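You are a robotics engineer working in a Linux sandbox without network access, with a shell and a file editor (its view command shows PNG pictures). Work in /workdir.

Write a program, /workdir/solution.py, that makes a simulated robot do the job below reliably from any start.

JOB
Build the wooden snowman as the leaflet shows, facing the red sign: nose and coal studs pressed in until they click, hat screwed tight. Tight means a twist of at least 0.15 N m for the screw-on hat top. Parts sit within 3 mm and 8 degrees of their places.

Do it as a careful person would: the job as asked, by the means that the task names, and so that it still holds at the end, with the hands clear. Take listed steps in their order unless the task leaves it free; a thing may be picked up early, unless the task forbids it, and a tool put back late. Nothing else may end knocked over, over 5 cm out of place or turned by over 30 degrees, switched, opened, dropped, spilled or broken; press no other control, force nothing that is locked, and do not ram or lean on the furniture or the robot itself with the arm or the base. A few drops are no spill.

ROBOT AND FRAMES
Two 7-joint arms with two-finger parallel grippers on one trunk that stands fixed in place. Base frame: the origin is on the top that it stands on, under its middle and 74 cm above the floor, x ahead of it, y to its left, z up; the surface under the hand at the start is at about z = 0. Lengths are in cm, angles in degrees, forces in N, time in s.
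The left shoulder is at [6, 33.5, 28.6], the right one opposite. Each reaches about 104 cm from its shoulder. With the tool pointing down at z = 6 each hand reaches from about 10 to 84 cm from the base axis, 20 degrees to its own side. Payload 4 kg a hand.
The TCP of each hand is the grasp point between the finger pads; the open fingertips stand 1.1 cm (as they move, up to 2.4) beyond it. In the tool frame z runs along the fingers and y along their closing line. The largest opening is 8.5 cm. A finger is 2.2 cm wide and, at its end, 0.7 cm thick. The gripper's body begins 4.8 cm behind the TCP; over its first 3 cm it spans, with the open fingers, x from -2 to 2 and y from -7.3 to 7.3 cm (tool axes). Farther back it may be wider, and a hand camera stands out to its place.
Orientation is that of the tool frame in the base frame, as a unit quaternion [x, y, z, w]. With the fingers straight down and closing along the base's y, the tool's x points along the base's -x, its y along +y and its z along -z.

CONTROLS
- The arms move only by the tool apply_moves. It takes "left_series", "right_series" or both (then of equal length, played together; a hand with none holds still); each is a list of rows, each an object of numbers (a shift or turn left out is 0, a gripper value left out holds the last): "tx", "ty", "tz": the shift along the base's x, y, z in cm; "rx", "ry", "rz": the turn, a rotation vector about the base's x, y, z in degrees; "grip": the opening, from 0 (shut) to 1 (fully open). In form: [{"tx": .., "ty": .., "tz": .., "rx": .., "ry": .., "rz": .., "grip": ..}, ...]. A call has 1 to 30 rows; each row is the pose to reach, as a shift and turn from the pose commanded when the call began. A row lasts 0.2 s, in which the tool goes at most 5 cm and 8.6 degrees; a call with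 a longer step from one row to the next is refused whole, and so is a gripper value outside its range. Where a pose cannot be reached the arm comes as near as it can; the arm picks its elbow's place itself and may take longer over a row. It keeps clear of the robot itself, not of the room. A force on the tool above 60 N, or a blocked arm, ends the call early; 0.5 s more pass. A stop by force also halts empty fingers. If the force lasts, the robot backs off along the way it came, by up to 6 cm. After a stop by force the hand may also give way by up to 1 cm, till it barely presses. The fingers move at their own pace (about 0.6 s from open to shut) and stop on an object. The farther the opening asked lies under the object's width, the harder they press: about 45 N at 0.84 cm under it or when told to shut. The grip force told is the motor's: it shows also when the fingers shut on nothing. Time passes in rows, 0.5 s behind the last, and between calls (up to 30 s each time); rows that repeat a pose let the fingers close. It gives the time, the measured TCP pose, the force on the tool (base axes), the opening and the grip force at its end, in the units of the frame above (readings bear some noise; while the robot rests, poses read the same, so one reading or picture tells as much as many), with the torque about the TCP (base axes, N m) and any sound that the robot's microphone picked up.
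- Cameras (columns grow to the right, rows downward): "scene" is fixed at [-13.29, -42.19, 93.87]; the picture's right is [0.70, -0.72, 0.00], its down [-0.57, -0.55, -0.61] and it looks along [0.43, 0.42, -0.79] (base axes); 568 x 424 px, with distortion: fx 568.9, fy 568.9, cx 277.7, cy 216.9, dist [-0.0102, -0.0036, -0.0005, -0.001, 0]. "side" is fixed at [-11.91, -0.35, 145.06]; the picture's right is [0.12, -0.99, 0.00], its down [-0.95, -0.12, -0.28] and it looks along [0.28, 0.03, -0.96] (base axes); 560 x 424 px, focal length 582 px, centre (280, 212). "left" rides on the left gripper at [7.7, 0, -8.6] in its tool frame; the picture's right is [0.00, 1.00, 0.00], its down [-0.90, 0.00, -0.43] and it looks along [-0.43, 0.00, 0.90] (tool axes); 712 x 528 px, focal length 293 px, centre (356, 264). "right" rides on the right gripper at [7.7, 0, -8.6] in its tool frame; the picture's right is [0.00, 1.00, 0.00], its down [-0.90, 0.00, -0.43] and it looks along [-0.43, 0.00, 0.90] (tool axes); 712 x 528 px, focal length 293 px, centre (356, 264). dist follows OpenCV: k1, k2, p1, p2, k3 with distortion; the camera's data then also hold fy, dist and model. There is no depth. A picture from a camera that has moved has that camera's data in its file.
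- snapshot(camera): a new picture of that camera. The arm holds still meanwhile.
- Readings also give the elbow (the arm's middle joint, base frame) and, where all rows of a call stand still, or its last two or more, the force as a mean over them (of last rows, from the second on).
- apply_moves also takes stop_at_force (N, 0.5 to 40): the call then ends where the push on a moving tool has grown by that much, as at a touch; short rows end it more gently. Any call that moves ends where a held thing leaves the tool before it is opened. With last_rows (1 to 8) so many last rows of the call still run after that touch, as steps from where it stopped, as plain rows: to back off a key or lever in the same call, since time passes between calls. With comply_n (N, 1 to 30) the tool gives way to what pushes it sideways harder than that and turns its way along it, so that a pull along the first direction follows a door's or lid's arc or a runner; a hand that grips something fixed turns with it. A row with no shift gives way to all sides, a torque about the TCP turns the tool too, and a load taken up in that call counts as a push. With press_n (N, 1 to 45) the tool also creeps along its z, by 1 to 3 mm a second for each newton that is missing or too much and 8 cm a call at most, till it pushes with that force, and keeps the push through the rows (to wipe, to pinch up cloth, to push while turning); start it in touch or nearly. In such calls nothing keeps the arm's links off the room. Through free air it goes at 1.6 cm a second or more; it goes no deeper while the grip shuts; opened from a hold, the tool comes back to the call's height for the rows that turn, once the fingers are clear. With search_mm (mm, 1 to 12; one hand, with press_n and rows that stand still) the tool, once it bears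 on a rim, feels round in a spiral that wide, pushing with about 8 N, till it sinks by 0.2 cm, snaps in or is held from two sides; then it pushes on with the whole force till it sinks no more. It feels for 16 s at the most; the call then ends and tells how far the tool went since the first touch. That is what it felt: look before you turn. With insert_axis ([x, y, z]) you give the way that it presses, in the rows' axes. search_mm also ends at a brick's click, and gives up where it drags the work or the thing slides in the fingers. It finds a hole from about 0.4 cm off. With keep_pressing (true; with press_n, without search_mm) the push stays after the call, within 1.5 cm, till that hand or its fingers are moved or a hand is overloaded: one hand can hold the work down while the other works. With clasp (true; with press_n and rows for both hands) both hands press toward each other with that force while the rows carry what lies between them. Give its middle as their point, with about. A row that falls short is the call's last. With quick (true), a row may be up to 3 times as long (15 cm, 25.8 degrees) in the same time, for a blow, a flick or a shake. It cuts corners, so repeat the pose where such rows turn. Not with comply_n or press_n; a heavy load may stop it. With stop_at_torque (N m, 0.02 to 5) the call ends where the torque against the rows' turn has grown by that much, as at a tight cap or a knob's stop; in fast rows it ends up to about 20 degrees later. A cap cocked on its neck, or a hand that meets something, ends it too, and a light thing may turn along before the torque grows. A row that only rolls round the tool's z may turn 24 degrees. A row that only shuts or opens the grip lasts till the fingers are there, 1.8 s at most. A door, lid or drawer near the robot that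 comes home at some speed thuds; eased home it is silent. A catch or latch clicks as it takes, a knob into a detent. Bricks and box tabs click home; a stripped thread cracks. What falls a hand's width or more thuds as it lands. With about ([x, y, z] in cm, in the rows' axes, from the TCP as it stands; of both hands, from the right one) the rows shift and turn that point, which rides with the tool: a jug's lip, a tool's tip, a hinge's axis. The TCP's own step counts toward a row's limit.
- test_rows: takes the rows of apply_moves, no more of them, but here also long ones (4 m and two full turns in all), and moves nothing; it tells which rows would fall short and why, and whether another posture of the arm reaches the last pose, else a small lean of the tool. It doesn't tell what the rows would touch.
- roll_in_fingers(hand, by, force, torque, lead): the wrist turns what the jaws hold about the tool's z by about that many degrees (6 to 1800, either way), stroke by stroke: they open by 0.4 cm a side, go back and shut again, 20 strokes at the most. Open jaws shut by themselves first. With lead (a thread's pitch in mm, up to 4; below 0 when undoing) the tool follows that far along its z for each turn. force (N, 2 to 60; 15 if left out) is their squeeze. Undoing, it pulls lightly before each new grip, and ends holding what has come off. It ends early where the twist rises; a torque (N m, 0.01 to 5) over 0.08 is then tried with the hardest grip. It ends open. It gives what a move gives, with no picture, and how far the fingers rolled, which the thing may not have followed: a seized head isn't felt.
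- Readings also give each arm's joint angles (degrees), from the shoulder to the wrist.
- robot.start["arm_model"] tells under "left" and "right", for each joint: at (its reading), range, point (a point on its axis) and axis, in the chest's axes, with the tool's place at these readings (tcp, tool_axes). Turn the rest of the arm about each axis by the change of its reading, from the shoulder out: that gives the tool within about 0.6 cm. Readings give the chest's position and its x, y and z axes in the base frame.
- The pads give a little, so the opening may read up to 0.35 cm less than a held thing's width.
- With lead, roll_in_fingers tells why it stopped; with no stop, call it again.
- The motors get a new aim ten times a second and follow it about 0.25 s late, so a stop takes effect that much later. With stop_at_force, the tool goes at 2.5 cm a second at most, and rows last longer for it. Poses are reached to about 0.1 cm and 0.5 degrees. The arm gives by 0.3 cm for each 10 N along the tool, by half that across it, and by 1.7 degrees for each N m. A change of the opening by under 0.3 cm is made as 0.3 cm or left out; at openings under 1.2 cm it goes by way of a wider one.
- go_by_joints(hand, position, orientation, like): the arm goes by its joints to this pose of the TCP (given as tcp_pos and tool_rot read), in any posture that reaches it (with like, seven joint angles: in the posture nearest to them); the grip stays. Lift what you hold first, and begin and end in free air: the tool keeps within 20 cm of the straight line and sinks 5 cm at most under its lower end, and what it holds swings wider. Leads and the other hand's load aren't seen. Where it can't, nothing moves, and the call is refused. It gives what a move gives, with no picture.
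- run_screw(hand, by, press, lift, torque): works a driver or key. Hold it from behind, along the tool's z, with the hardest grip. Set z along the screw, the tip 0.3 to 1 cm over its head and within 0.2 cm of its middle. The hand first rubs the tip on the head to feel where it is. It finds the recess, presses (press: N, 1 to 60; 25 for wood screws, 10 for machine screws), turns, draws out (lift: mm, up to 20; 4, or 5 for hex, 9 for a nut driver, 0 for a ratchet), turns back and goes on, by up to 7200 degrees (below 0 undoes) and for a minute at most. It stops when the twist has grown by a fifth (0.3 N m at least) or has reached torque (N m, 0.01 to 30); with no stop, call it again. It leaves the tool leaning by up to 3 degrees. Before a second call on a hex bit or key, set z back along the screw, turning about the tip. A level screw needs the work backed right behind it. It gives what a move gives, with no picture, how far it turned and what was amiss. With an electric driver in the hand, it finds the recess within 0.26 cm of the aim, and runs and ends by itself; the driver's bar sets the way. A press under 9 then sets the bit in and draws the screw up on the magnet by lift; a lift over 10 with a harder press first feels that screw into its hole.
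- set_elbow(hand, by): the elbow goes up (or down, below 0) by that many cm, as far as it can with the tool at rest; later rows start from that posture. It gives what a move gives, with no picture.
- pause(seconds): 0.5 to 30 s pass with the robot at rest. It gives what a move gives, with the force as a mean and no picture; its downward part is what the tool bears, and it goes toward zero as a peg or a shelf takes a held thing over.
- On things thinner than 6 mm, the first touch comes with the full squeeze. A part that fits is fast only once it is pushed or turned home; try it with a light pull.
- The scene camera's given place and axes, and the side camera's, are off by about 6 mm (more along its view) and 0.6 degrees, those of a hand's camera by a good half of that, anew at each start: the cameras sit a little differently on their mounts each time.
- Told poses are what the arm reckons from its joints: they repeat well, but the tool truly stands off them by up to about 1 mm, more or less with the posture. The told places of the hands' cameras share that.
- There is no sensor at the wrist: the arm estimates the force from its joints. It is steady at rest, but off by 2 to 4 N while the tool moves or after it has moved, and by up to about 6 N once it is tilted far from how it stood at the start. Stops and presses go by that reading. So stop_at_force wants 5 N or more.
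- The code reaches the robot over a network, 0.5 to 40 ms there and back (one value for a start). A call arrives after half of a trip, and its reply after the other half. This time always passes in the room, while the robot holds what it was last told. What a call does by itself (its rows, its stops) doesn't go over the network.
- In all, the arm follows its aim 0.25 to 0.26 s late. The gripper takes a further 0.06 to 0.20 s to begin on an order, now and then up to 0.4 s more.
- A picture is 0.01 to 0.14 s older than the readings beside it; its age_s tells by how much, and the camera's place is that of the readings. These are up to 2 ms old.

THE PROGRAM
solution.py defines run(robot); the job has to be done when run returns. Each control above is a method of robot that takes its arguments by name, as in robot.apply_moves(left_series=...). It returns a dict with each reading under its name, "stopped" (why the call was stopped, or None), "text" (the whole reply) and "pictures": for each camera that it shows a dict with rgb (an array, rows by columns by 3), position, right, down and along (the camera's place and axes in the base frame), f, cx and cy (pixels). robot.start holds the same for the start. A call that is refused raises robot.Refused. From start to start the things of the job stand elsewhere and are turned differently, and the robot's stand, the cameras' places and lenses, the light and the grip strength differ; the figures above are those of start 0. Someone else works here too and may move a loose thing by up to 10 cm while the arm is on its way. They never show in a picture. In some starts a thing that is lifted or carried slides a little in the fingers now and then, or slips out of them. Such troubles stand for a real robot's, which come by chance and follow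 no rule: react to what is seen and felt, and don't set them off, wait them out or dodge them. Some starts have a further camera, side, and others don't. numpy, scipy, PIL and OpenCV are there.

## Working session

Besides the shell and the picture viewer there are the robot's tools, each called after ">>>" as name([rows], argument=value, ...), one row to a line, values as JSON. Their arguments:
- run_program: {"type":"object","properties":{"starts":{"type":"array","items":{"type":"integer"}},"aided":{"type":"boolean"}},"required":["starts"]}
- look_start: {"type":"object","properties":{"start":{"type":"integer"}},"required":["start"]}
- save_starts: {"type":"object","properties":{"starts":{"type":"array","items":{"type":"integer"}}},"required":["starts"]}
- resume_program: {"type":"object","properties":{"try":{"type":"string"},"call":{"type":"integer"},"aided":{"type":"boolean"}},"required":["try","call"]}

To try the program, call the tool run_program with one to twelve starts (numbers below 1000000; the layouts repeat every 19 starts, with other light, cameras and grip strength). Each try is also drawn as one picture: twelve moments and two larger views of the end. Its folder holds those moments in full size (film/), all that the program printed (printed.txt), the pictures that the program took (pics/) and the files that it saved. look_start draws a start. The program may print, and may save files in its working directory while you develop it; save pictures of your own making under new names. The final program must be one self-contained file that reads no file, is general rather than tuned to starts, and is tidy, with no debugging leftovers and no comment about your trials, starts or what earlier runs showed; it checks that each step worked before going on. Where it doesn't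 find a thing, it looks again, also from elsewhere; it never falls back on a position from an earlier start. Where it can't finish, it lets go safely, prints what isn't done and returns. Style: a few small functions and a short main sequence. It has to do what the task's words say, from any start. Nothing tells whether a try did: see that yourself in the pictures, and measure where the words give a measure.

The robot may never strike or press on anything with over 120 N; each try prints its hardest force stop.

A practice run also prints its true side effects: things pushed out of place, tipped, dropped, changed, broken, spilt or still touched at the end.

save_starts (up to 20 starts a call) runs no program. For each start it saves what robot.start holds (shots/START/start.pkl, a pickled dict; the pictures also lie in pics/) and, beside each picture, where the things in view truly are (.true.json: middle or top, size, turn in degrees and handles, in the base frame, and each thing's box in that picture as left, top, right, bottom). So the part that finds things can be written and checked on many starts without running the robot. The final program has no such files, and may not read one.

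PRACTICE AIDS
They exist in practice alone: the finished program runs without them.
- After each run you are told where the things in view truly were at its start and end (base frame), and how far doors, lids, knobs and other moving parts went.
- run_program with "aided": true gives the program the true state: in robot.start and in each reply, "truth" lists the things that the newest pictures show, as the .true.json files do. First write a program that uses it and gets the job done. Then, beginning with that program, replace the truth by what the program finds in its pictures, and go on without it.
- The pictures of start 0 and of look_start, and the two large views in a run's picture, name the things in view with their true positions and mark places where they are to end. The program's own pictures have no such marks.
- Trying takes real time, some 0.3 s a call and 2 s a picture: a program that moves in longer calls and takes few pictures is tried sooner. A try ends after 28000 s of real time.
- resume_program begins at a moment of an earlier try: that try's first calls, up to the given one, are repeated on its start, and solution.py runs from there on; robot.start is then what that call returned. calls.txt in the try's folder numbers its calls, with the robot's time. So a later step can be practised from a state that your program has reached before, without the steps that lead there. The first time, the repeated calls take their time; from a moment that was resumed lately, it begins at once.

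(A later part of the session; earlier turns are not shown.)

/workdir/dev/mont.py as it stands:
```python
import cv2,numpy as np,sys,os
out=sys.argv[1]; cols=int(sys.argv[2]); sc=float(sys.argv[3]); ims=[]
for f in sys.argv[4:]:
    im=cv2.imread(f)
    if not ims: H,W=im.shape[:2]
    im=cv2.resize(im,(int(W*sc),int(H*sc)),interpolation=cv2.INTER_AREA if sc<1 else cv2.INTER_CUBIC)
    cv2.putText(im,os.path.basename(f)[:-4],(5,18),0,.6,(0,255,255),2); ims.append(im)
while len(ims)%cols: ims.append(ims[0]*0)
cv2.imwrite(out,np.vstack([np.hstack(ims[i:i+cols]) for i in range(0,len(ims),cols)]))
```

```bash
cd /workdir/runs && f(){ sed -n "$2p" 017_start$1/log.txt | grep -v 'truth \(brim\|scarf\|head\|hat\)' | grep -v go_by| cut -c1-200; echo; }; f 105 495,600; f 105 815,835; f 0 405,420; f 0 575,588;  f 0 890,908
```

```text
[360] 845s apply r [22.71 13.19  5.65] F [-2.7  0.1  0.5] Tz -0.2 w 1.36 37.5 [  56   51    0  141 -155   63  -83]   {'stops so far': 1} 
[361] snap right
     truth stud1 [24.1, 14.6, 4.6] -95.0 90 model [24.11 14.59  4.49] 85
[362] 846s apply r [23.69 13.16  5.63] F [-2.9 -1.2  0.8] Tz -0.19 w 1.36 38.1 [  55   50    0  140 -153   62  -84]   {'stops so far': 1} 
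[363] 847s apply r [23.58 13.26  5.72] F [-1.9 -0.8  0.7] Tz -0.08 w 1.36 37.9 [  55   50    0  140 -153   61  -84]   {'stops so far': 1} 
[364] 848s apply r [24.75 13.02  5.64] F [-2.  -0.1  0.1] Tz 0.01 w 1.36 37.5 [  53   50    0  139 -150   60  -85] {'stop_at_force': 8}  {'stops so far': 1} 
[365] snap right
     truth stud1 [26.1, 14.4, 4.5] -95.0 90 model [26.14 14.42  4.47] 85
     truth middle [29.3, 14.1, 9.4] -95.0 90 model [29.2  14.2   9.45] 174
     truth big [29.3, 14.1, 4.5] -95.0 90 model [29.2 14.2  4.5] 175
     truth stand [29.3, 14.1, 9.3] -94.0 0 model [29.2 14.2  9.3] 176
[366] 850s apply r [24.74 13.02  5.64] F [-2.1  0.   0.6] Tz 0.01 w 2.11 0.0 [  53   50    0  139 -151   61  -84]   {'stops so far': 1} 
[367] 851s apply r [21.64 13.31  5.66] F [0.3 0.2 0.4] Tz 0.13 w 2.11 0.0 [  58   51   -1  142 -157   64  -83]   {'stops so far': 1} 
[368] snap right
     truth stud1 [26.0, 14.5, 4.4] -110.0 102 model [26.16 14.37  4.5 ] 85
>> click_in stud1
   way to press the stud in left 0.76 z [ 0.08  0.91 -0.41] x [0.04 0.41 0.91]
[380] 878s apply l [28.14  7.99  7.27] F [-2.1 -3.1  2. ] Tz -0.28 w 8.52 0.0 [  87   70   33   79    4   93 -143]   {'stops so far': 1} 
[381] snap left
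     truth stud1 [26.0, 14.5, 4.4] -110.0 102 model [26.16 14.37  4.5 ] 85
[382] 881s apply l [28.6  13.43  4.81] F [-2.7 -3.9  0.8] Tz -0.43 w 8.52 0.2 [  86   70   33   90    5   82 -144] {'stop_at_force': 10}  {'stops so far': 1} 
[383] 882s apply l [28.58 13.41  4.85] F [-2.9 -4.1  2. ] Tz -0.27 w 7.15 8.7 [  86   70   32   90    4   82 -144]   {'stops so far': 1} 
[384] 888s apply l [28.6  13.38  4.84] F [-1.1 -4.5  1. ] Tz -0.2 w 7.12 18.3 [  86   70   32   90    4   82 -144]   {'stops so far': 1} 
[385] 894s apply l [28.61 13.36  4.88] F [-0.4 -5.   2.6] Tz -0.2 w 7.08 35.0 [  86   70   32   90    4   83 -144]   {'stops so far': 1} 
[386] 895s apply l [28.57 13.46  4.79] F [-2.4 -2.5  0.9] Tz -0.3 w 8.52 0.1 [  86   70   33   90    4   82 -145]   {'stops so far': 1} 
[387] 897s apply l [28.16  7.96  7.27] F [-1.1 -2.4  0.4] Tz -0.08 w 8.52 0.1 [  87   70   33   79    4   93 -144]   {'stops so far': 1} 
>> face big
   way to look there right 0.77 z [ 0.5   0.   -0.87] x [-0.87  0.   -0.5 ]
[402] snap right
     truth stud1 [26.3, 14.5, 4.4] -108.0 99 model [26.16 14.37  4.5 ] 85
     truth middle [29.4, 14.2, 9.4] -96.0 90 model [29.3  14.1   9.45] 175
     truth big [29.4, 14.2, 4.5] -95.0 90 model [29.3 14.1  4.5] 175
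     truth stand [29.4, 14.2, 9.3] -94.0 0 model [29.3 14.1  9.3] 176
!! click_in the stud did not click
>> recover stud1
>> click_in stud1
   way to press the stud in left 0.76 z [-0.08 -0.91 -0.41] x [-0.04 -0.41  0.91]
[417] snap left
[418] 959s apply l [28.71 15.03  4.8 ] F [0.1 0.  2.3] Tz 0.13 w 8.52 0.0 [-27  64  -7 136 109 -52  18] {'stop_at_force': 10}  {'stops so far': 1} 
[419] 960s apply l [28.75 15.04  4.83] F [ 0.4 -0.2  3.3] Tz 0.21 w 7.03 6.0 [-27  64  -7 136 109 -52  18]   {'stops so far': 1} 
[420] 962s apply l [28.83 15.05  4.85] F [ 2.3 -1.   3.7] Tz 0.23 w 6.76 8.8 [-27  64  -7 136 109 -52  18]   {'stops so far': 1} 
[421] 967s apply l [28.78 15.05  4.88] F [ 1.3 -0.7  3.6] Tz -0.02 w 6.67 38.1 [-27  64  -7 136 109 -52  18]   {'heard': 'snap', 'stops so far': 1} 
[422] 969s apply l [28.78 15.04  4.77] F [ 0.7 -0.8  3. ] Tz 0.08 w 8.52 0.0 [-27  64  -7 136 109 -52  19]   {'stops so far': 1} 
[423] 970s apply l [29.35 20.41  7.29] F [ 0.  -2.7  1.9] Tz 0.12 w 8.52 0.1 [-32  58  -1 132 122 -59   9]   {'stops so far': 1} 
>> face big
   way to look there right 0.78 z [ 0.71  0.   -0.71] x [-0.71  0.   -0.71]

[591] 1248s apply l [ 18.9  -22.71  11.39] F [-0.6 -2.2  2.2] Tz -0.16 w 4.56 0.1 [76 62  0 42 -1 96 -4]   {'stops so far': 1} 
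[592] snap left
     truth stud1 [26.4, 14.4, 4.5] -95.0 90 model [26.21 14.35  4.5 ] 175
[593] 1249s apply l [ 18.91 -22.38  10.39] F [-0.4 -1.7  2.2] Tz -0.15 w 4.56 0.1 [76 62  0 44 -1 94 -4]   {'stops so far': 1} 
[594] 1252s apply l [ 18.05 -20.09   3.89] F [-0.4 -0.9  2.3] Tz -0.02 w 4.56 0.0 [76 63  0 56 -1 82 -4] {'stop_at_force': 12}  {'stops so far': 1} 
[595] 1253s apply l [ 18.14 -20.12   3.84] F [-2.  -1.5  2.4] Tz -0.17 w 4.56 0.1 [76 63 -1 56 -1 82 -4]   {'stops so far': 1} 
[596] 1254s apply l [ 18.13 -20.12   3.84] F [-2.  -1.6  2.4] Tz -0.18 w 3.12 37.6 [76 63 -1 56 -1 82 -4]   {'stops so far': 1} 
[597] 1256s apply l [ 18.17 -20.15   7.36] F [ 0.4 -0.9  0.5] Tz -0.08 w 3.12 38.1 [76 60 -1 54 -1 85 -4]   {'stops so far': 1} 
>> insert tree
   way to the place of the tree left 0.68 z [-0.15 -0.31 -0.94] x [ 0.42  0.84 -0.34]
!! insert the part slipped out of the fingers
>> recover tree
>> search tree
>> survey

[289] 553s apply l [32.78 13.02 20.36] F [ 0.7 -1.   0.5] Tz 0.24 w 2.59 44.9 [ 37  11   0 115   0  54 129] {'stop_at_force': 8}   
[290] 554s apply l [32.8  13.05 19.37] F [ 1.7 -0.5  3.6] Tz 0.12 w 2.59 45.0 [ 37  12   0 116   0  51 129] {'stop_at_force': 10}   
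[291] snap left
     truth big [32.9, 12.9, 4.5] -90.0 90 model [32.8 13.   4.5] -180
[292] 555s apply l [32.71 13.05 19.24] F [0.  1.8 1.5] Tz 0.17 w 3.44 0.1 [ 37  12   0 117   0  52 128]    
[293] 556s apply l [32.82 12.97 23.7 ] F [-1.   2.2  1.1] Tz 0.15 w 3.44 0.0 [ 36   8   0 111   0  60 128]    
[294] snap left
     truth big [32.9, 12.9, 4.5] -90.0 90 model [32.8 13.   4.5] -180
>> fetch hat
   plan hat [32.8  13.   18.15] None 0.1s
>> set_aside hat
   plan hat [31.   33.    0.05] ('right', 0.83, 'h', 1.2, 'tilt 20', 'cam', 'high') 0.7s
>> take hat
   way to the hat right 0.83 z [-0.01  0.34 -0.94] x [-0.04  0.94  0.34]

[405] 800s apply l [32.94 13.52  4.86] F [-1.8  1.9  2.3] Tz 0.57 w 7.15 0.0 [ -6  66  -4 100 139 -78 -13]    
[406] 802s apply l [36.01 16.99  6.6 ] F [-3.4  1.4  3. ] Tz 0.6 w 7.15 0.0 [ -8  65  -2  94 142 -85 -15]    
>> face big
   way to look there right 0.52 z [ 0.84 -0.22 -0.5 ] x [ 0.48 -0.13  0.87]
!! face there is no free way for the right arm
!! straighten there is no free way for the right arm
>> recover big

[638] snap left
     truth nose [27.5, 16.6, 14.5] -130.0 91 model [27.59 16.67 14.46] 48
[639] 1379s apply l [26.93 14.47 14.7 ] F [ 2.1  1.6 -2.8] Tz 0.44 w 1.24 44.5 [ 81  62  -2 102  37  97 100]    
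[640] snap left
     truth nose [28.3, 15.9, 14.4] -130.0 91 model [28.33 15.93 14.45] 48
[641] 1380s apply l [27.55 14.04 14.71] F [ 0.8  0.5 -3.5] Tz 0.37 w 1.24 44.8 [ 80  62  -2 100  38  98 101]    
[642] 1381s apply l [27.69 13.9  14.71] F [ 1.2  1.  -3.2] Tz 0.5 w 1.24 44.5 [ 80  62  -2 100  38  98 102]    
[643] 1382s apply l [28.48 13.17 14.68] F [ 0.8  0.  -2.3] Tz 0.56 w 1.24 44.5 [ 79  62  -2  99  39  99 103] {'stop_at_force': 8}   
[644] snap left
     truth nose [29.8, 14.6, 14.4] -130.0 90 model [29.87 14.64 14.41] 48
[645] 1383s apply l [28.43 13.13 14.68] F [ 0.8  0.  -2.2] Tz 0.52 w 2.11 0.0 [ 79  62  -2  98  39  99 103]    
[646] 1385s apply l [26.23 15.19 14.66] F [ 1.   1.3 -5.7] Tz 0.5 w 2.11 0.1 [ 81  62  -3 103  36  97  99]    
[647] snap left
     truth stud2 [30.2, 14.1, 9.4] 50.0 90 model [30.08 14.21  9.45] 140
>> click_in nose
   way to press the nose in left 0.8 z [-0.66 -0.75 -0.  ] x [-0. -0.  1.]
!! click_in there is no free way for the left arm
>> recover nose
>> click_in nose
```

```bash
cd /workdir/runs && for s in 0 105; do echo == $s; awk '/>> insert (stud|nose)/{p=1} />> face/{p=0} p' 017_start$s/log.txt | grep -v 'truth \(brim\|scarf\|head\|hat\|middle\|stand\)' | grep -v 'go_by\|snap [lr]\|way to' | sed 's/Tz [-0-9.]* //; s/\[[ 0-9-]*\] *\({\|$\)/\1/; s/{.stops so far.: 1}//' | cut -c1-130 | awk '/stop_at_force.: 8/{q=1} />> insert/{q=0; print} q'; done; cat ../dev/exp5.py; tail -30 ../dev/exp6.py
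```

```text
== 0
>> insert stud1
[516] 1148s apply r [27.96 14.5   5.65] F [-0.2 -1.9 -0.1] w 1.36 44.7 {'stop_at_force': 8}   
     truth stud1 [30.0, 14.7, 4.5] -131.0 90 model [29.95 14.76  4.51] 49
     truth big [32.4, 12.6, 4.5] -131.0 90 model [32.3 12.7  4.5] 139
[518] 1149s apply r [27.94 14.52  5.66] F [-0.5 -2.   0.3] w 2.23 0.1 
[519] 1150s apply r [25.72 16.42  5.67] F [ 0.8 -2.4  1.5] w 2.23 0.0 
     truth stud1 [30.0, 14.8, 4.4] -150.0 100 model [30.02 14.67  4.5 ] 49
>> click_in stud1
[529] 1176s apply l [35.96 17.68  7.25] F [-3.6  3.4  2.7] w 8.47 0.1 
     truth stud1 [30.0, 14.8, 4.4] -150.0 100 model [30.02 14.67  4.5 ] 49
[531] 1179s apply l [32.4  13.57  4.81] F [-2.4  4.   2.8] w 8.47 0.0 {'stop_at_force': 10}   
[532] 1180s apply l [32.38 13.58  4.86] F [-3.3  3.6  4.7] w 7.03 5.0 
[533] 1182s apply l [32.44 13.58  4.86] F [-0.4  1.9  2.6] w 6.76 9.3 
[534] 1187s apply l [32.49 13.58  4.89] F [0.  3.5 5.5] w 6.65 45.0 {'heard': 'snap'} 
[535] 1189s apply l [32.39 13.57  4.81] F [-2.1  2.5  1.5] w 8.52 0.1 
[536] 1190s apply l [36.04 17.68  7.3 ] F [-4.   2.   2.6] w 8.52 0.1 
>> insert stud2
[581] 1268s apply l [30.38 16.75  9.72] F [-2.3  2.4  2.1] w 1.36 45.1 {'stop_at_force': 8}   
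     truth stud2 [30.1, 14.5, 9.5] 50.0 90 model [30.13 14.43  9.46] -130
[583] 1270s apply l [30.42 16.72  9.71] F [-2.3  3.2  2.6] w 2.11 0.1 
[584] 1271s apply l [28.21 18.56  9.73] F [-1.2  2.4  2.9] w 2.11 0.0 
     truth stud2 [30.1, 14.5, 9.3] 50.0 101 model [30.19 14.37  9.45] -130
>> click_in stud2
[591] 1289s apply l [36.25 18.3  10.39] F [-3.6  2.1  2.8] w 8.52 0.1 
     truth stud2 [30.1, 14.5, 9.3] 50.0 101 model [30.19 14.37  9.45] -130
[593] 1292s apply l [32.46 13.82  9.61] F [-2.4  1.6  2. ] w 8.52 0.2 {'stop_at_force': 10}   
[594] 1294s apply l [32.49 13.8   9.62] F [-1.3  1.   2. ] w 6.04 1.2 
[595] 1295s apply l [32.56 13.8   9.62] F [-1.   0.8  2.5] w 5.96 10.9 
[596] 1300s apply l [32.53 13.81  9.64] F [-0.2  1.   2. ] w 5.88 44.9 {'heard': 'snap'} 
[597] 1302s apply l [32.49 13.81  9.61] F [-2.8  1.9  1.8] w 8.52 0.1 
[598] 1303s apply l [36.24 18.24 10.42] F [-3.7  1.   2.8] w 8.52 0.1 
>> insert nose
[643] 1382s apply l [28.48 13.17 14.68] F [ 0.8  0.  -2.3] w 1.24 44.5 {'stop_at_force': 8}   
     truth nose [29.8, 14.6, 14.4] -130.0 90 model [29.87 14.64 14.41] 48
[645] 1383s apply l [28.43 13.13 14.68] F [ 0.8  0.  -2.2] w 2.11 0.0 
[646] 1385s apply l [26.23 15.19 14.66] F [ 1.   1.3 -5.7] w 2.11 0.1 
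     truth stud2 [30.2, 14.1, 9.4] 50.0 90 model [30.08 14.21  9.45] 140
>> click_in nose
!! click_in there is no free way for the left arm
>> recover nose
>> click_in nose
!! click_in there is no free way for the left arm
>> recover nose
>> click_in nose
!! click_in there is no free way for the left arm
>> recover nose
>> click_in nose
!! click_in there is no free way for the left arm
>> recover nose
>> click_in nose
!! click_in there is no free way for the left arm
>> recover nose
cpu 68.041474897
== 105
>> insert stud1
[364] 848s apply r [24.75 13.02  5.64] F [-2.  -0.1  0.1] w 1.36 37.5 {'stop_at_force': 8}   
     truth stud1 [26.1, 14.4, 4.5] -95.0 90 model [26.14 14.42  4.47] 85
     truth big [29.3, 14.1, 4.5] -95.0 90 model [29.2 14.2  4.5] 175
[366] 850s apply r [24.74 13.02  5.64] F [-2.1  0.   0.6] w 2.11 0.0  
[367] 851s apply r [21.64 13.31  5.66] F [0.3 0.2 0.4] w 2.11 0.0  
     truth stud1 [26.0, 14.5, 4.4] -110.0 102 model [26.16 14.37  4.5 ] 85
>> click_in stud1
[380] 878s apply l [28.14  7.99  7.27] F [-2.1 -3.1  2. ] w 8.52 0.0  
     truth stud1 [26.0, 14.5, 4.4] -110.0 102 model [26.16 14.37  4.5 ] 85
[382] 881s apply l [28.6  13.43  4.81] F [-2.7 -3.9  0.8] w 8.52 0.2 {'stop_at_force': 10}   
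[383] 882s apply l [28.58 13.41  4.85] F [-2.9 -4.1  2. ] w 7.15 8.7  
[384] 888s apply l [28.6  13.38  4.84] F [-1.1 -4.5  1. ] w 7.12 18.3  
[385] 894s apply l [28.61 13.36  4.88] F [-0.4 -5.   2.6] w 7.08 35.0  
[386] 895s apply l [28.57 13.46  4.79] F [-2.4 -2.5  0.9] w 8.52 0.1  
[387] 897s apply l [28.16  7.96  7.27] F [-1.1 -2.4  0.4] w 8.52 0.1  
>> insert stud2
[470] 1048s apply l [25.14 12.73  9.72] F [-2.8 -3.1  1.2] w 1.36 38.0 {'stop_at_force': 8}   
     truth stud2 [26.6, 14.4, 9.4] -96.0 90 model [26.54 14.4   9.48] 84
[472] 1049s apply l [25.14 12.73  9.72] F [-3.  -3.5  0.9] w 2.11 0.1  
[473] 1050s apply l [22.09 13.01  9.64] F [-0.6 -2.8  2.2] w 2.11 0.0  
>> click_in stud2
[478] 1059s apply l [27.87  7.82 12.27] F [-1.5 -1.5  1.4] w 8.52 0.0  
[480] 1062s apply l [28.48 13.25  9.92] F [-2.1 -2.6  1.7] w 8.52 0.0 {'stop_at_force': 10}   
[481] 1064s apply l [28.48 13.25  9.91] F [-1.7 -2.8  1. ] w 6.12 0.1  
[482] 1065s apply l [28.48 13.22  9.92] F [-1.6 -3.5  2. ] w 5.96 10.0  
[483] 1070s apply l [28.52 13.2   9.95] F [ 0.6 -3.4  1.3] w 5.88 37.4 {'heard': 'snap', 'stops so far': 1} 
[484] 1072s apply l [28.5  13.3   9.84] F [-1.9 -2.3  1.9] w 8.52 0.1  
[485] 1073s apply l [27.92  7.77 12.37] F [-2.8 -3.5  1.6] w 8.52 0.0  
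>> insert nose
[534] 1158s apply l [26.15 16.15 14.78] F [-0.4 -2.3  0.6] w 1.24 38.3 {'stop_at_force': 8}   
     truth nose [26.1, 14.4, 14.5] 84.0 90 model [26.11 14.43 14.5 ] -96
[536] 1159s apply l [26.15 16.15 14.78] F [ 0.  -3.2  2.1] w 2.11 0.1  
[537] 1160s apply l [23.42 16.82 14.81] F [ 0.8 -2.2  3.8] w 2.11 0.1  
     truth stud1 [26.4, 14.4, 4.5] -95.0 90 model [26.21 14.3   4.5 ] 176
>> click_in nose
[547] 1180s apply l [28.3  21.02 14.45] F [-0.1 -2.   3.1] w 8.52 0.0  
     truth stud1 [26.4, 14.4, 4.5] -95.0 90 model [26.21 14.35  4.5 ] 175
[549] 1184s apply l [27.78 14.97 14.44] F [-0.1 -2.2  1.1] w 8.52 0.1 {'stop_at_force': 10}   
[550] 1185s apply l [27.79 14.99 14.44] F [-0.1 -1.8  1.2] w 6.88 4.4  
[551] 1186s apply l [27.84 15.05 14.43] F [ 1.  -2.4  0.9] w 6.76 11.5 {'heard': 'snap', 'stops so far': 1} 
[552] 1188s apply l [27.84 15.05 14.43] F [ 0.3 -2.8  1.4] w 8.52 0.1  
[553] 1189s apply l [28.34 20.98 14.49] F [ 0.1 -1.9  4. ] w 8.52 0.1  
def run(robot):
    c=Cell(robot,{}); arm=c.arms['right']; o=c.arms['left']
    c.poses=see(c,'stand','big','middle','head','stud'); c.poses.pop('hat',0)
    hold(c,o,'big',4.5,5.7)
    o.go(press_n=20,insert_axis=[0,0,-1],keep_pressing=True,hold=3); tail(o.r)
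    S=see(c,'stand','big','hat')['stand']
    arm.by([S[0,3]-25.5,S[1,3]-15.2,0]); arm.by([0,0,-2.2],step=.2,stop_at_force=6); tail(arm.r)
    see(c,'hat','stand')
    for i in range(4):
        CALLS[0]+=1
        arm.r=robot.roll_in_fingers(hand=arm.hand,by=900,force=15,torque=.22,lead=1.5); arm.report('roll'); arm.T=arm.pose(); tail(arm.r)
        see(c,'hat','stand','head','big','middle','brim'); arm.snap()
        if arm.r['fingers rolled']<880: break
        P=near(P0,'stud',xy); d=-P[:3,2]; yaw=np.degrees(np.arctan2(d[1],d[0]))
        sh=apply(P,[0,0,1.05]); T=shift(sh+[0,0,-.55])@lean(yaw,0)@shift(1.1,0,-tip(1.4)); G=inv(P)@T
        over(arm,shift(0,0,5)@T); arm.go(w=3); arm.go(T,step=1,hold=1); arm.go(w=0); arm.by([0,0,2],step=1)
        B=see(c,name,'stand')[name]; f=B[:3,0]
        def at(gap,off=(0,0)): return B@shift(R+gap,off[0],zc+off[1])@turn(X,roll)@turn(Y,90)@G
        over(arm,at(4),at(0))
        off=(.12,.08) if name=='big' else (-.1,-.08)
        arm.go(at(.3,off),hold=1); tr(arm,'stud',name)
        if norm(arm.pose()[:3,3]-at(.3)[:3,3])>.5: return
        arm.go(at(-.8,off),step=.1,hold=1); tr(arm,'stud',name,'stand')
        if name=='middle':
            hold(c,o,name,9.45,4.9,(-80,)); see(c,name,'stud')
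            for n in (8,11,14,17,20,23):
                arm.go(press_n=n,insert_axis=(-f).tolist(),hold=8); log('   holder',o.hand,arm.r['left_tcp_pos'],arm.r['left_contact_force'])
                if arm.r.get('heard'): break
            tr(arm,'stud',name,'stand')
        arm.go(w=2.4); arm.by(f*3); tr(arm,'stud',name,'stand')
        if name=='big':
            B=see(c,name)[name]
            T=B@shift(.6,0,zc)@lean(90,-62)@shift(0,0,.9-tip(6.8)); back=-T[:3,2]*5
            over(arm,shift(back)@T,T); arm.go(w=8.5); arm.go(T,step=1.5,hold=1); arm.snap()
            for w in (6.85,6.55,6.2,0):
                arm.go(w=w,hold=2)
                if arm.r.get('heard'): break
            tr(arm,'stud',name,'stand'); arm.go(w=8.5); arm.by(back)
    o.go(w=6.5); o.by([.5,6,0]); c.park(o)
    # twig, broom
    arm.go(raised(arm.T)); P=see(c,'stand','middle'); B=P['middle']; S=P['stand']
    T=B@shift(0,0,2.25)@turn(Z,90)@turn(Y,55)
    over(arm,T@shift(0,0,9)@DOWN); arm.snap(); arm.go(T@shift(-4,0,8)@turn(Y,15)@DOWN,hold=1); arm.snap(); log(B)
```

```bash
cd /workdir/runs/017_start106 && ls pics | grep png | wc -l && python ../../dev/mont.py ../../dev/m.png 3 0.9 $(ls pics/*_[lr]*.png | sed -n 3,11p)
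```

```text
89
```

View /workdir/dev/m.png

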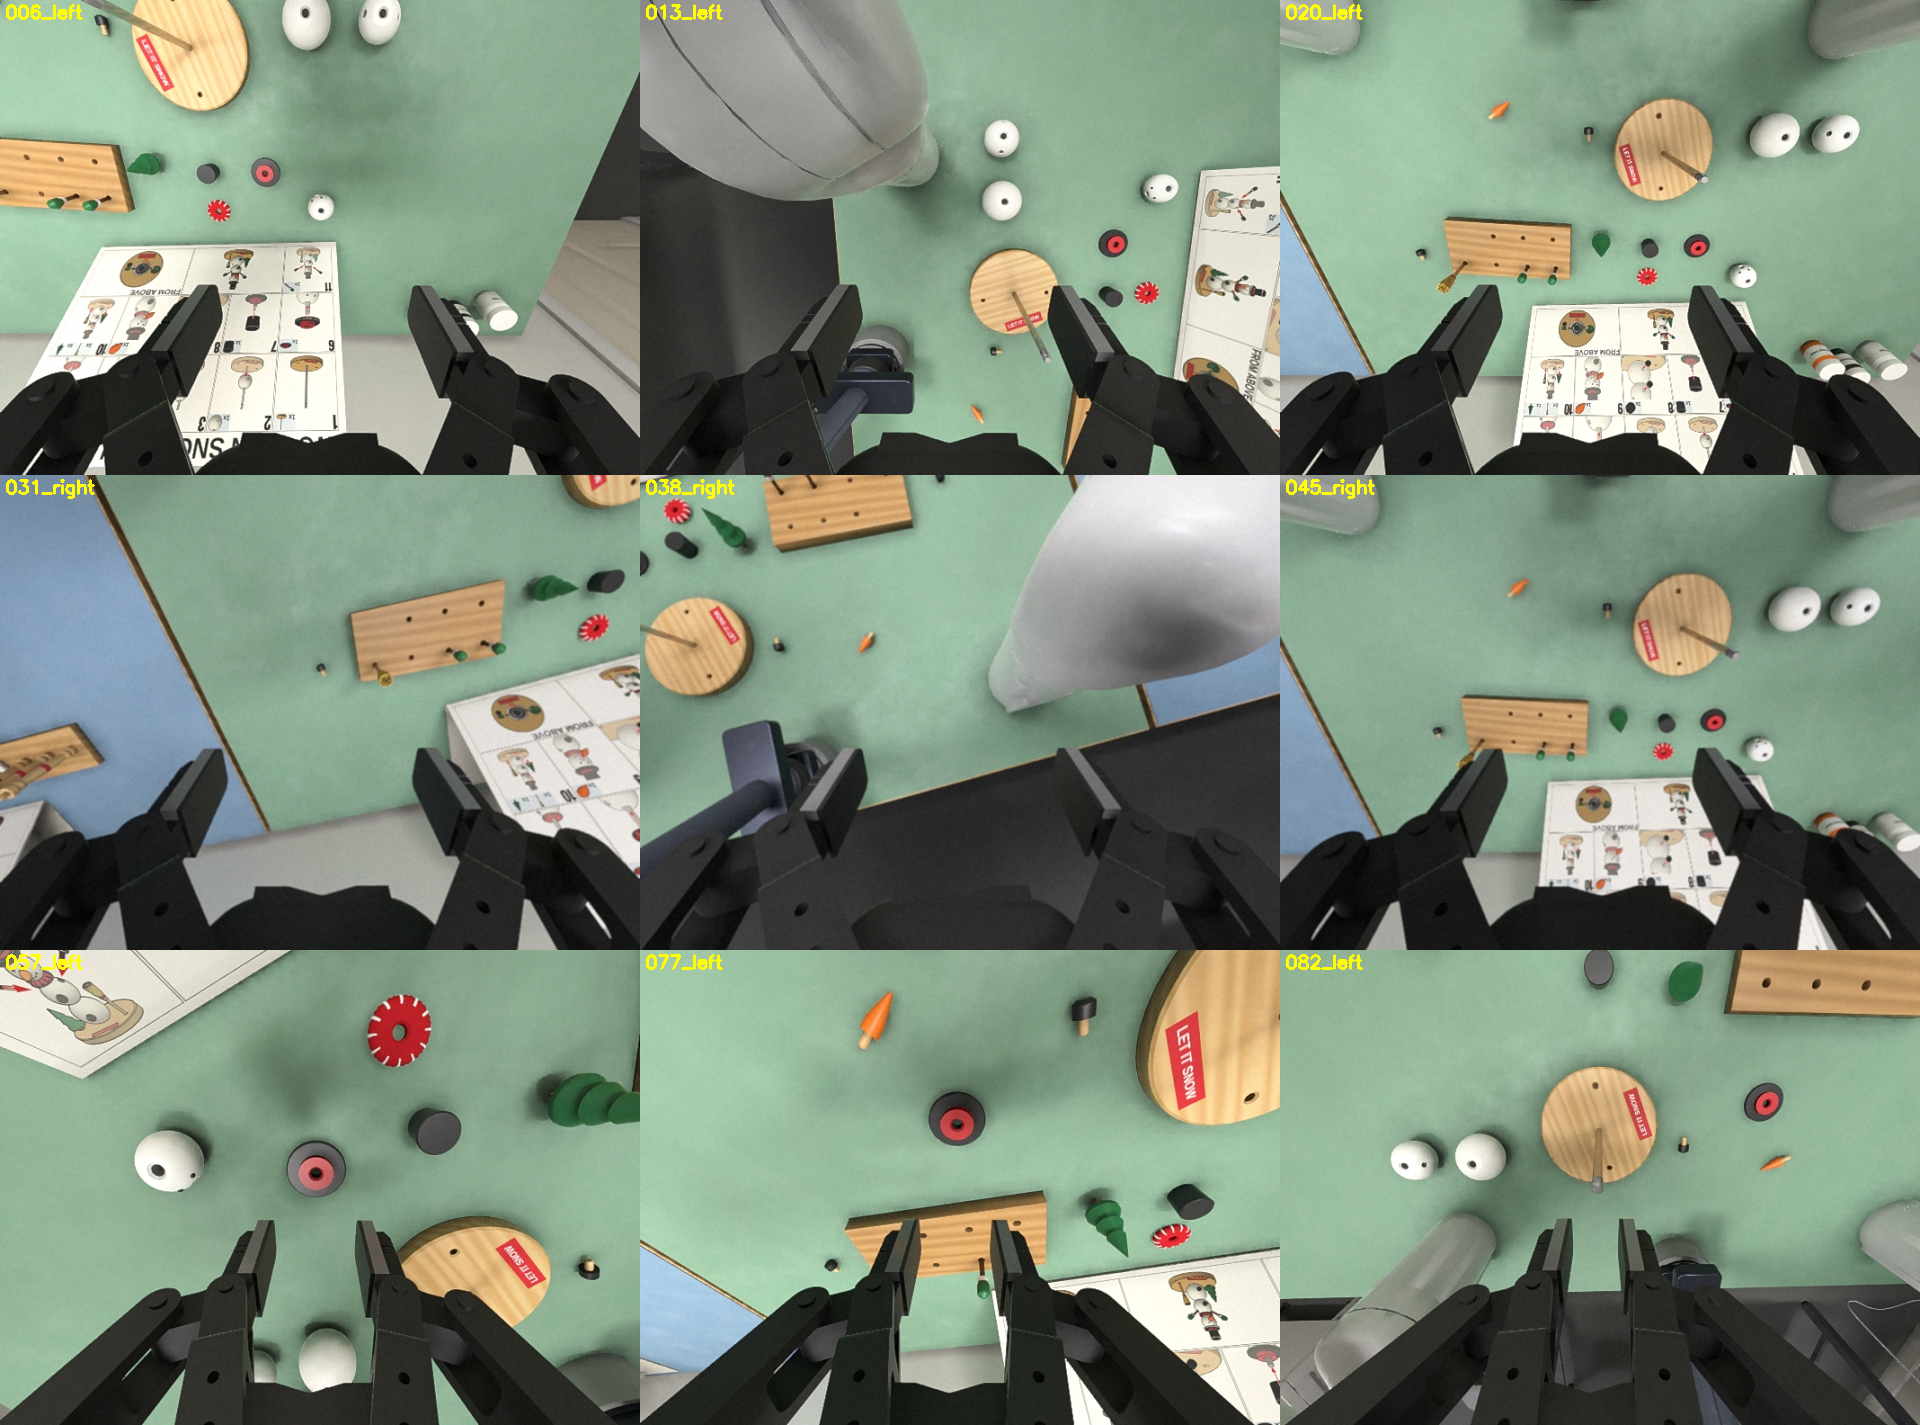

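```bash
cd /workdir/runs/017_start106 && grep -B30 'snap ' log.txt | grep 'snap \|>> ' | grep -v 'snap.*heard' | tr '\n' ' ' | sed 's/snap [a-z]*//g' | cut -c1-2500; python ../../dev/mont.py ../../dev/m.png 4 0.7 $(ls pics/*_[lr]*.png | sed -n 13,32p)
```

```text
>> survey [5]  [9]  [13]  [21]  [25]  [29]  >> set_up stand >> set_aside brim >> take brim [38]  >> put_down [54]  >> set_up stand >> set_aside stand >> take stand [58]  >> put_down [72]  >> fetch big >> face big [82]  >> take big [87]  >> insert big [97]  [99]  [104]  >> face big [112]  >> fetch middle >> face middle [121]  >> take middle [125]  >> insert middle [137]  [139]  [144]  >> face middle [155]  >> fetch scarf >> take scarf [161]  >> insert scarf [171]  [173]  [178]  [181]  >> fetch head >> face head [186]  >> take head [197]  >> insert head [208]  [210]  [215]  >> face head [221]  >> fetch brim >> take brim [225]  >> insert brim [237]  [239]  [244]  [247]  >> fetch hat >> take hat [251]  >> insert hat [262]  [264]  [268]  >> recover hat >> screw_tight hat >> hold_stand [281]  [287]  >> fetch stud1 >> take stud1 [296]  >> insert stud1 [313]  [315]  [319]  [322]  >> click_in stud1 [329]  >> face big [343]  >> fetch stud2 >> take stud2 [347]  >> insert stud2 [366]  [368]  [372]  [375]  >> click_in stud2 [382]  >> face middle [396]  >> fetch nose >> take nose [407]  >> insert nose [427]  [429]  [433]  [436]  >> click_in nose [448]  >> face head [466]  >> fetch broom >> take broom [471]  >> insert broom [483]  [485]  [489]  [492]  >> fetch tree >> take tree [502]  >> insert tree [518]  [520]  [525]  [528]  >> fetch twig1 >> take twig1 [534]  >> insert twig1 [544]  [546]  [550]  [553]  >> fetch twig2 >> take twig2 [556]  >> insert twig2 [576]  [578]  [582]  [585]  
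```

View /workdir/dev/m.png

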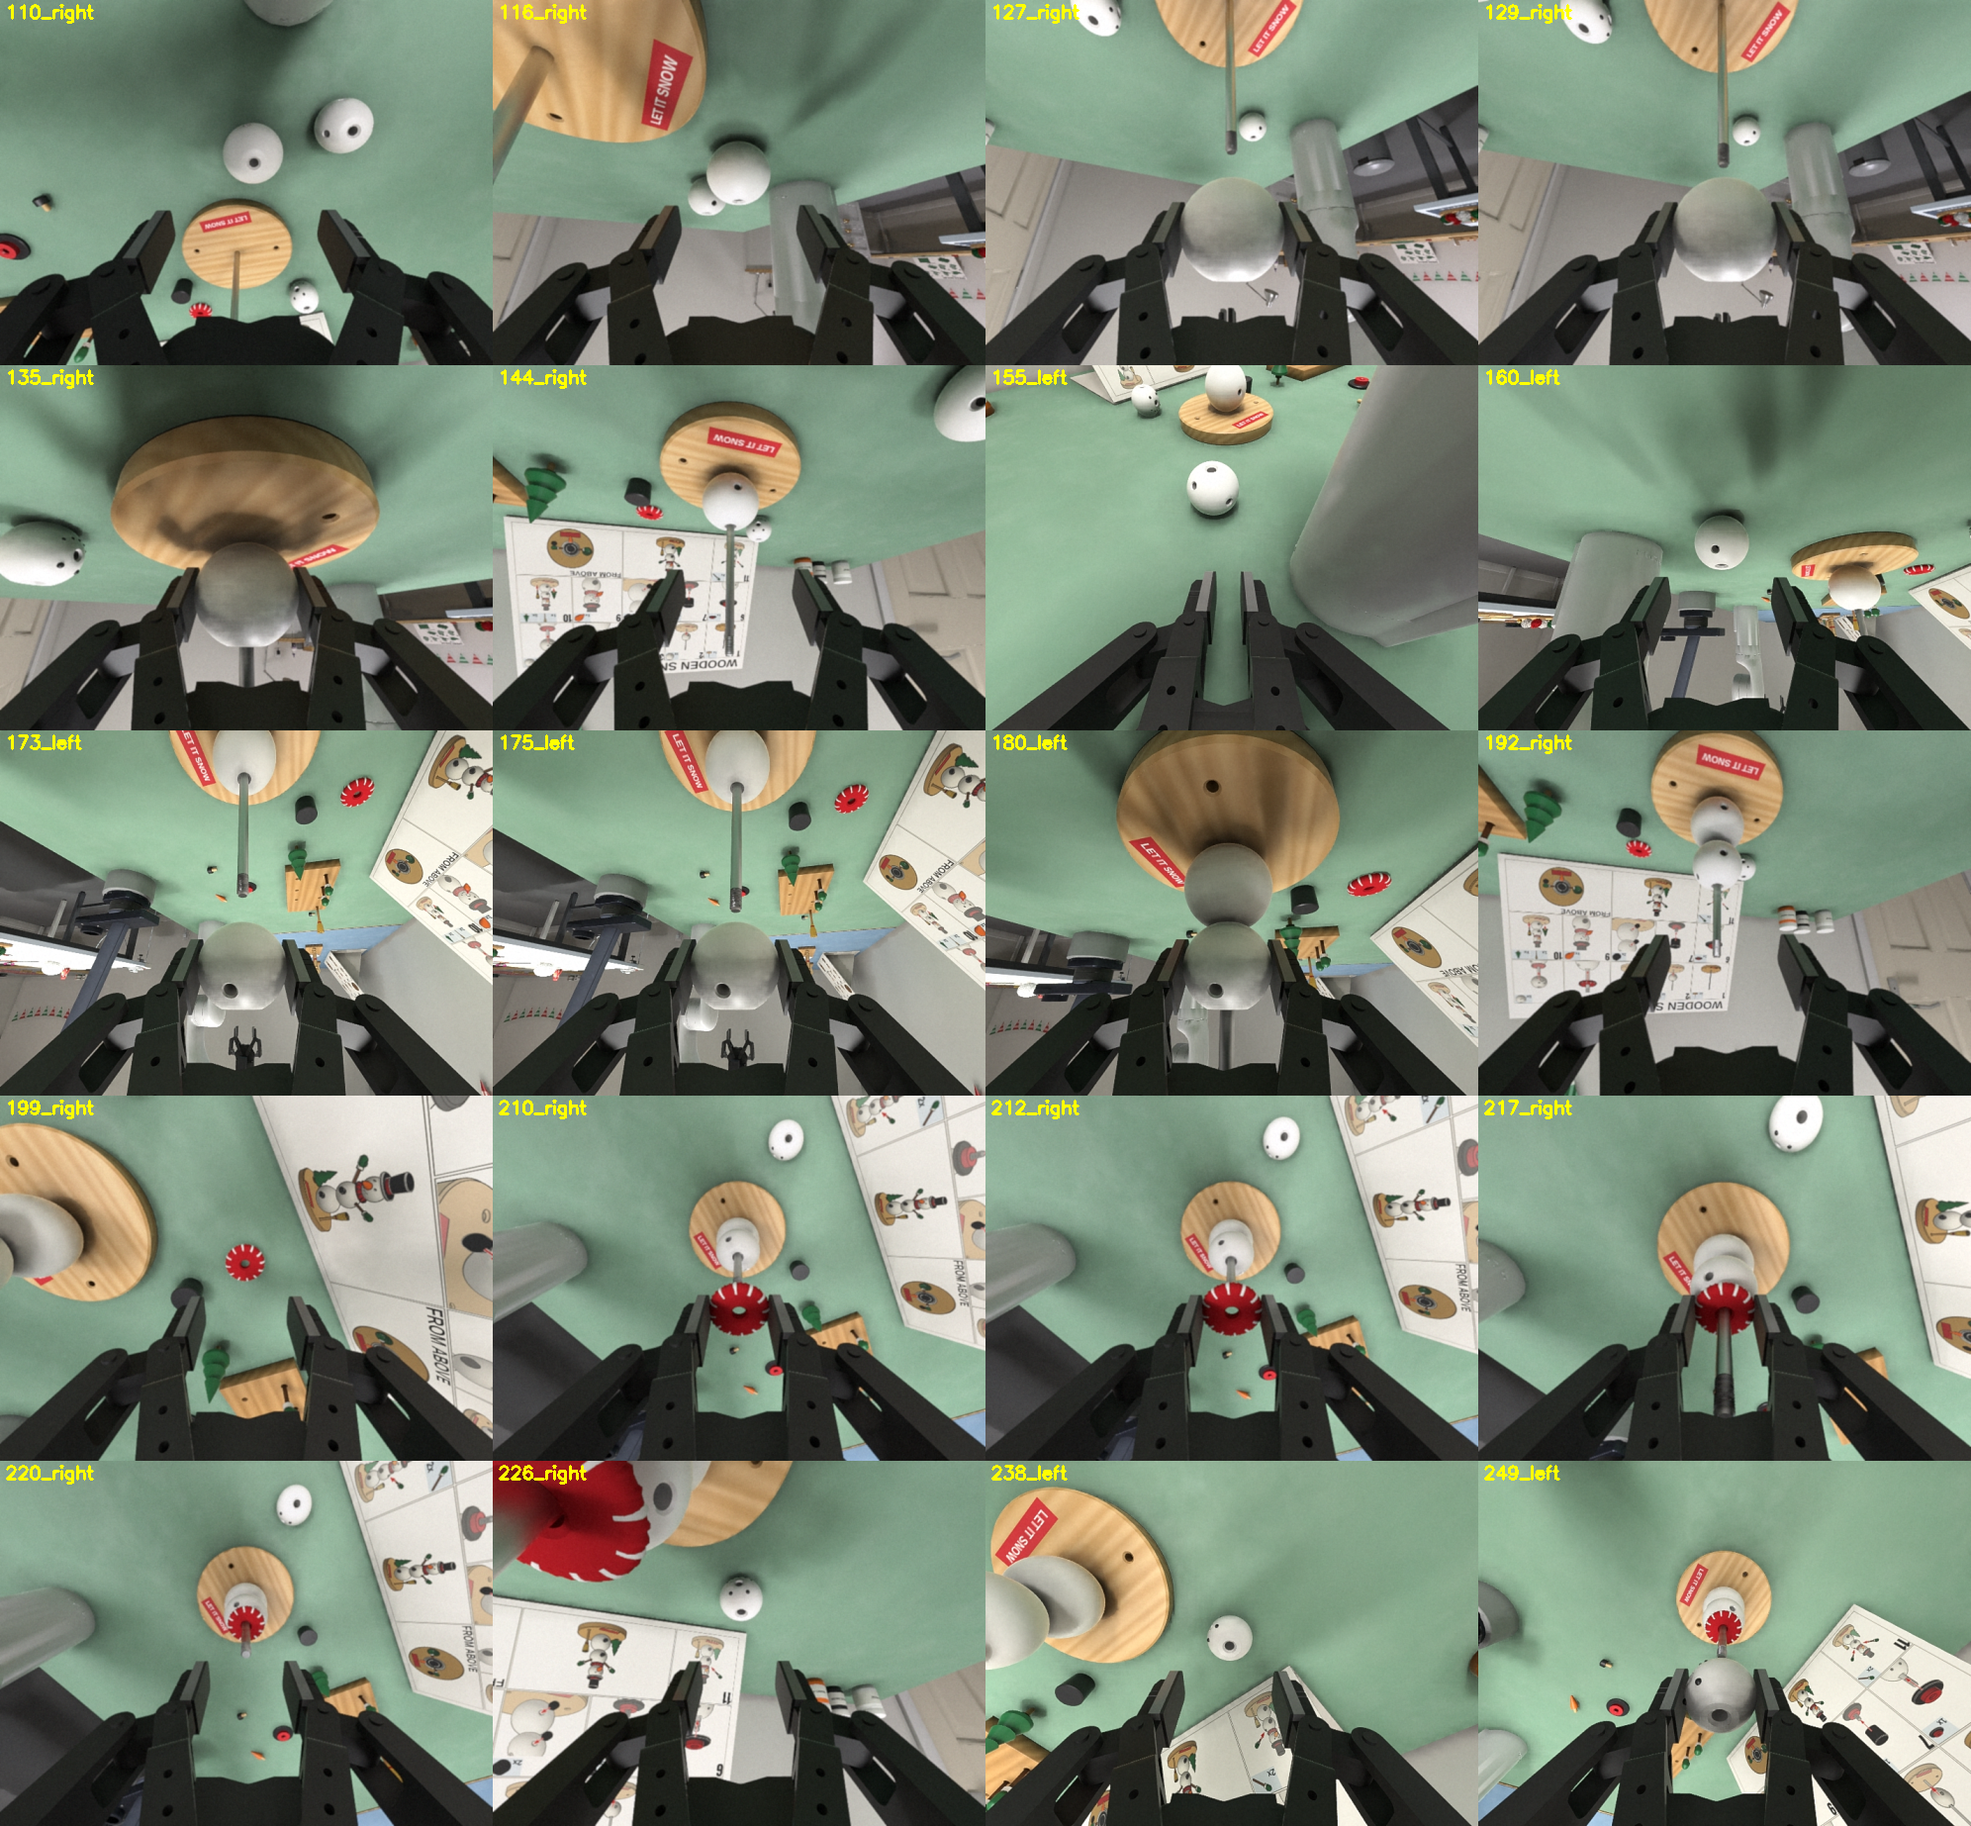

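```bash
cd /workdir/runs/017_start106 && python ../../dev/mont.py ../../dev/m.png 4 0.7 $(ls pics/*_[lr]*.png | sed -n '37p;39p;42,43p;45p;47,48p;50,53p;55p;58p;61p;63p;66p;68p;71p;76p;81p')
```

```text
(no output)
```

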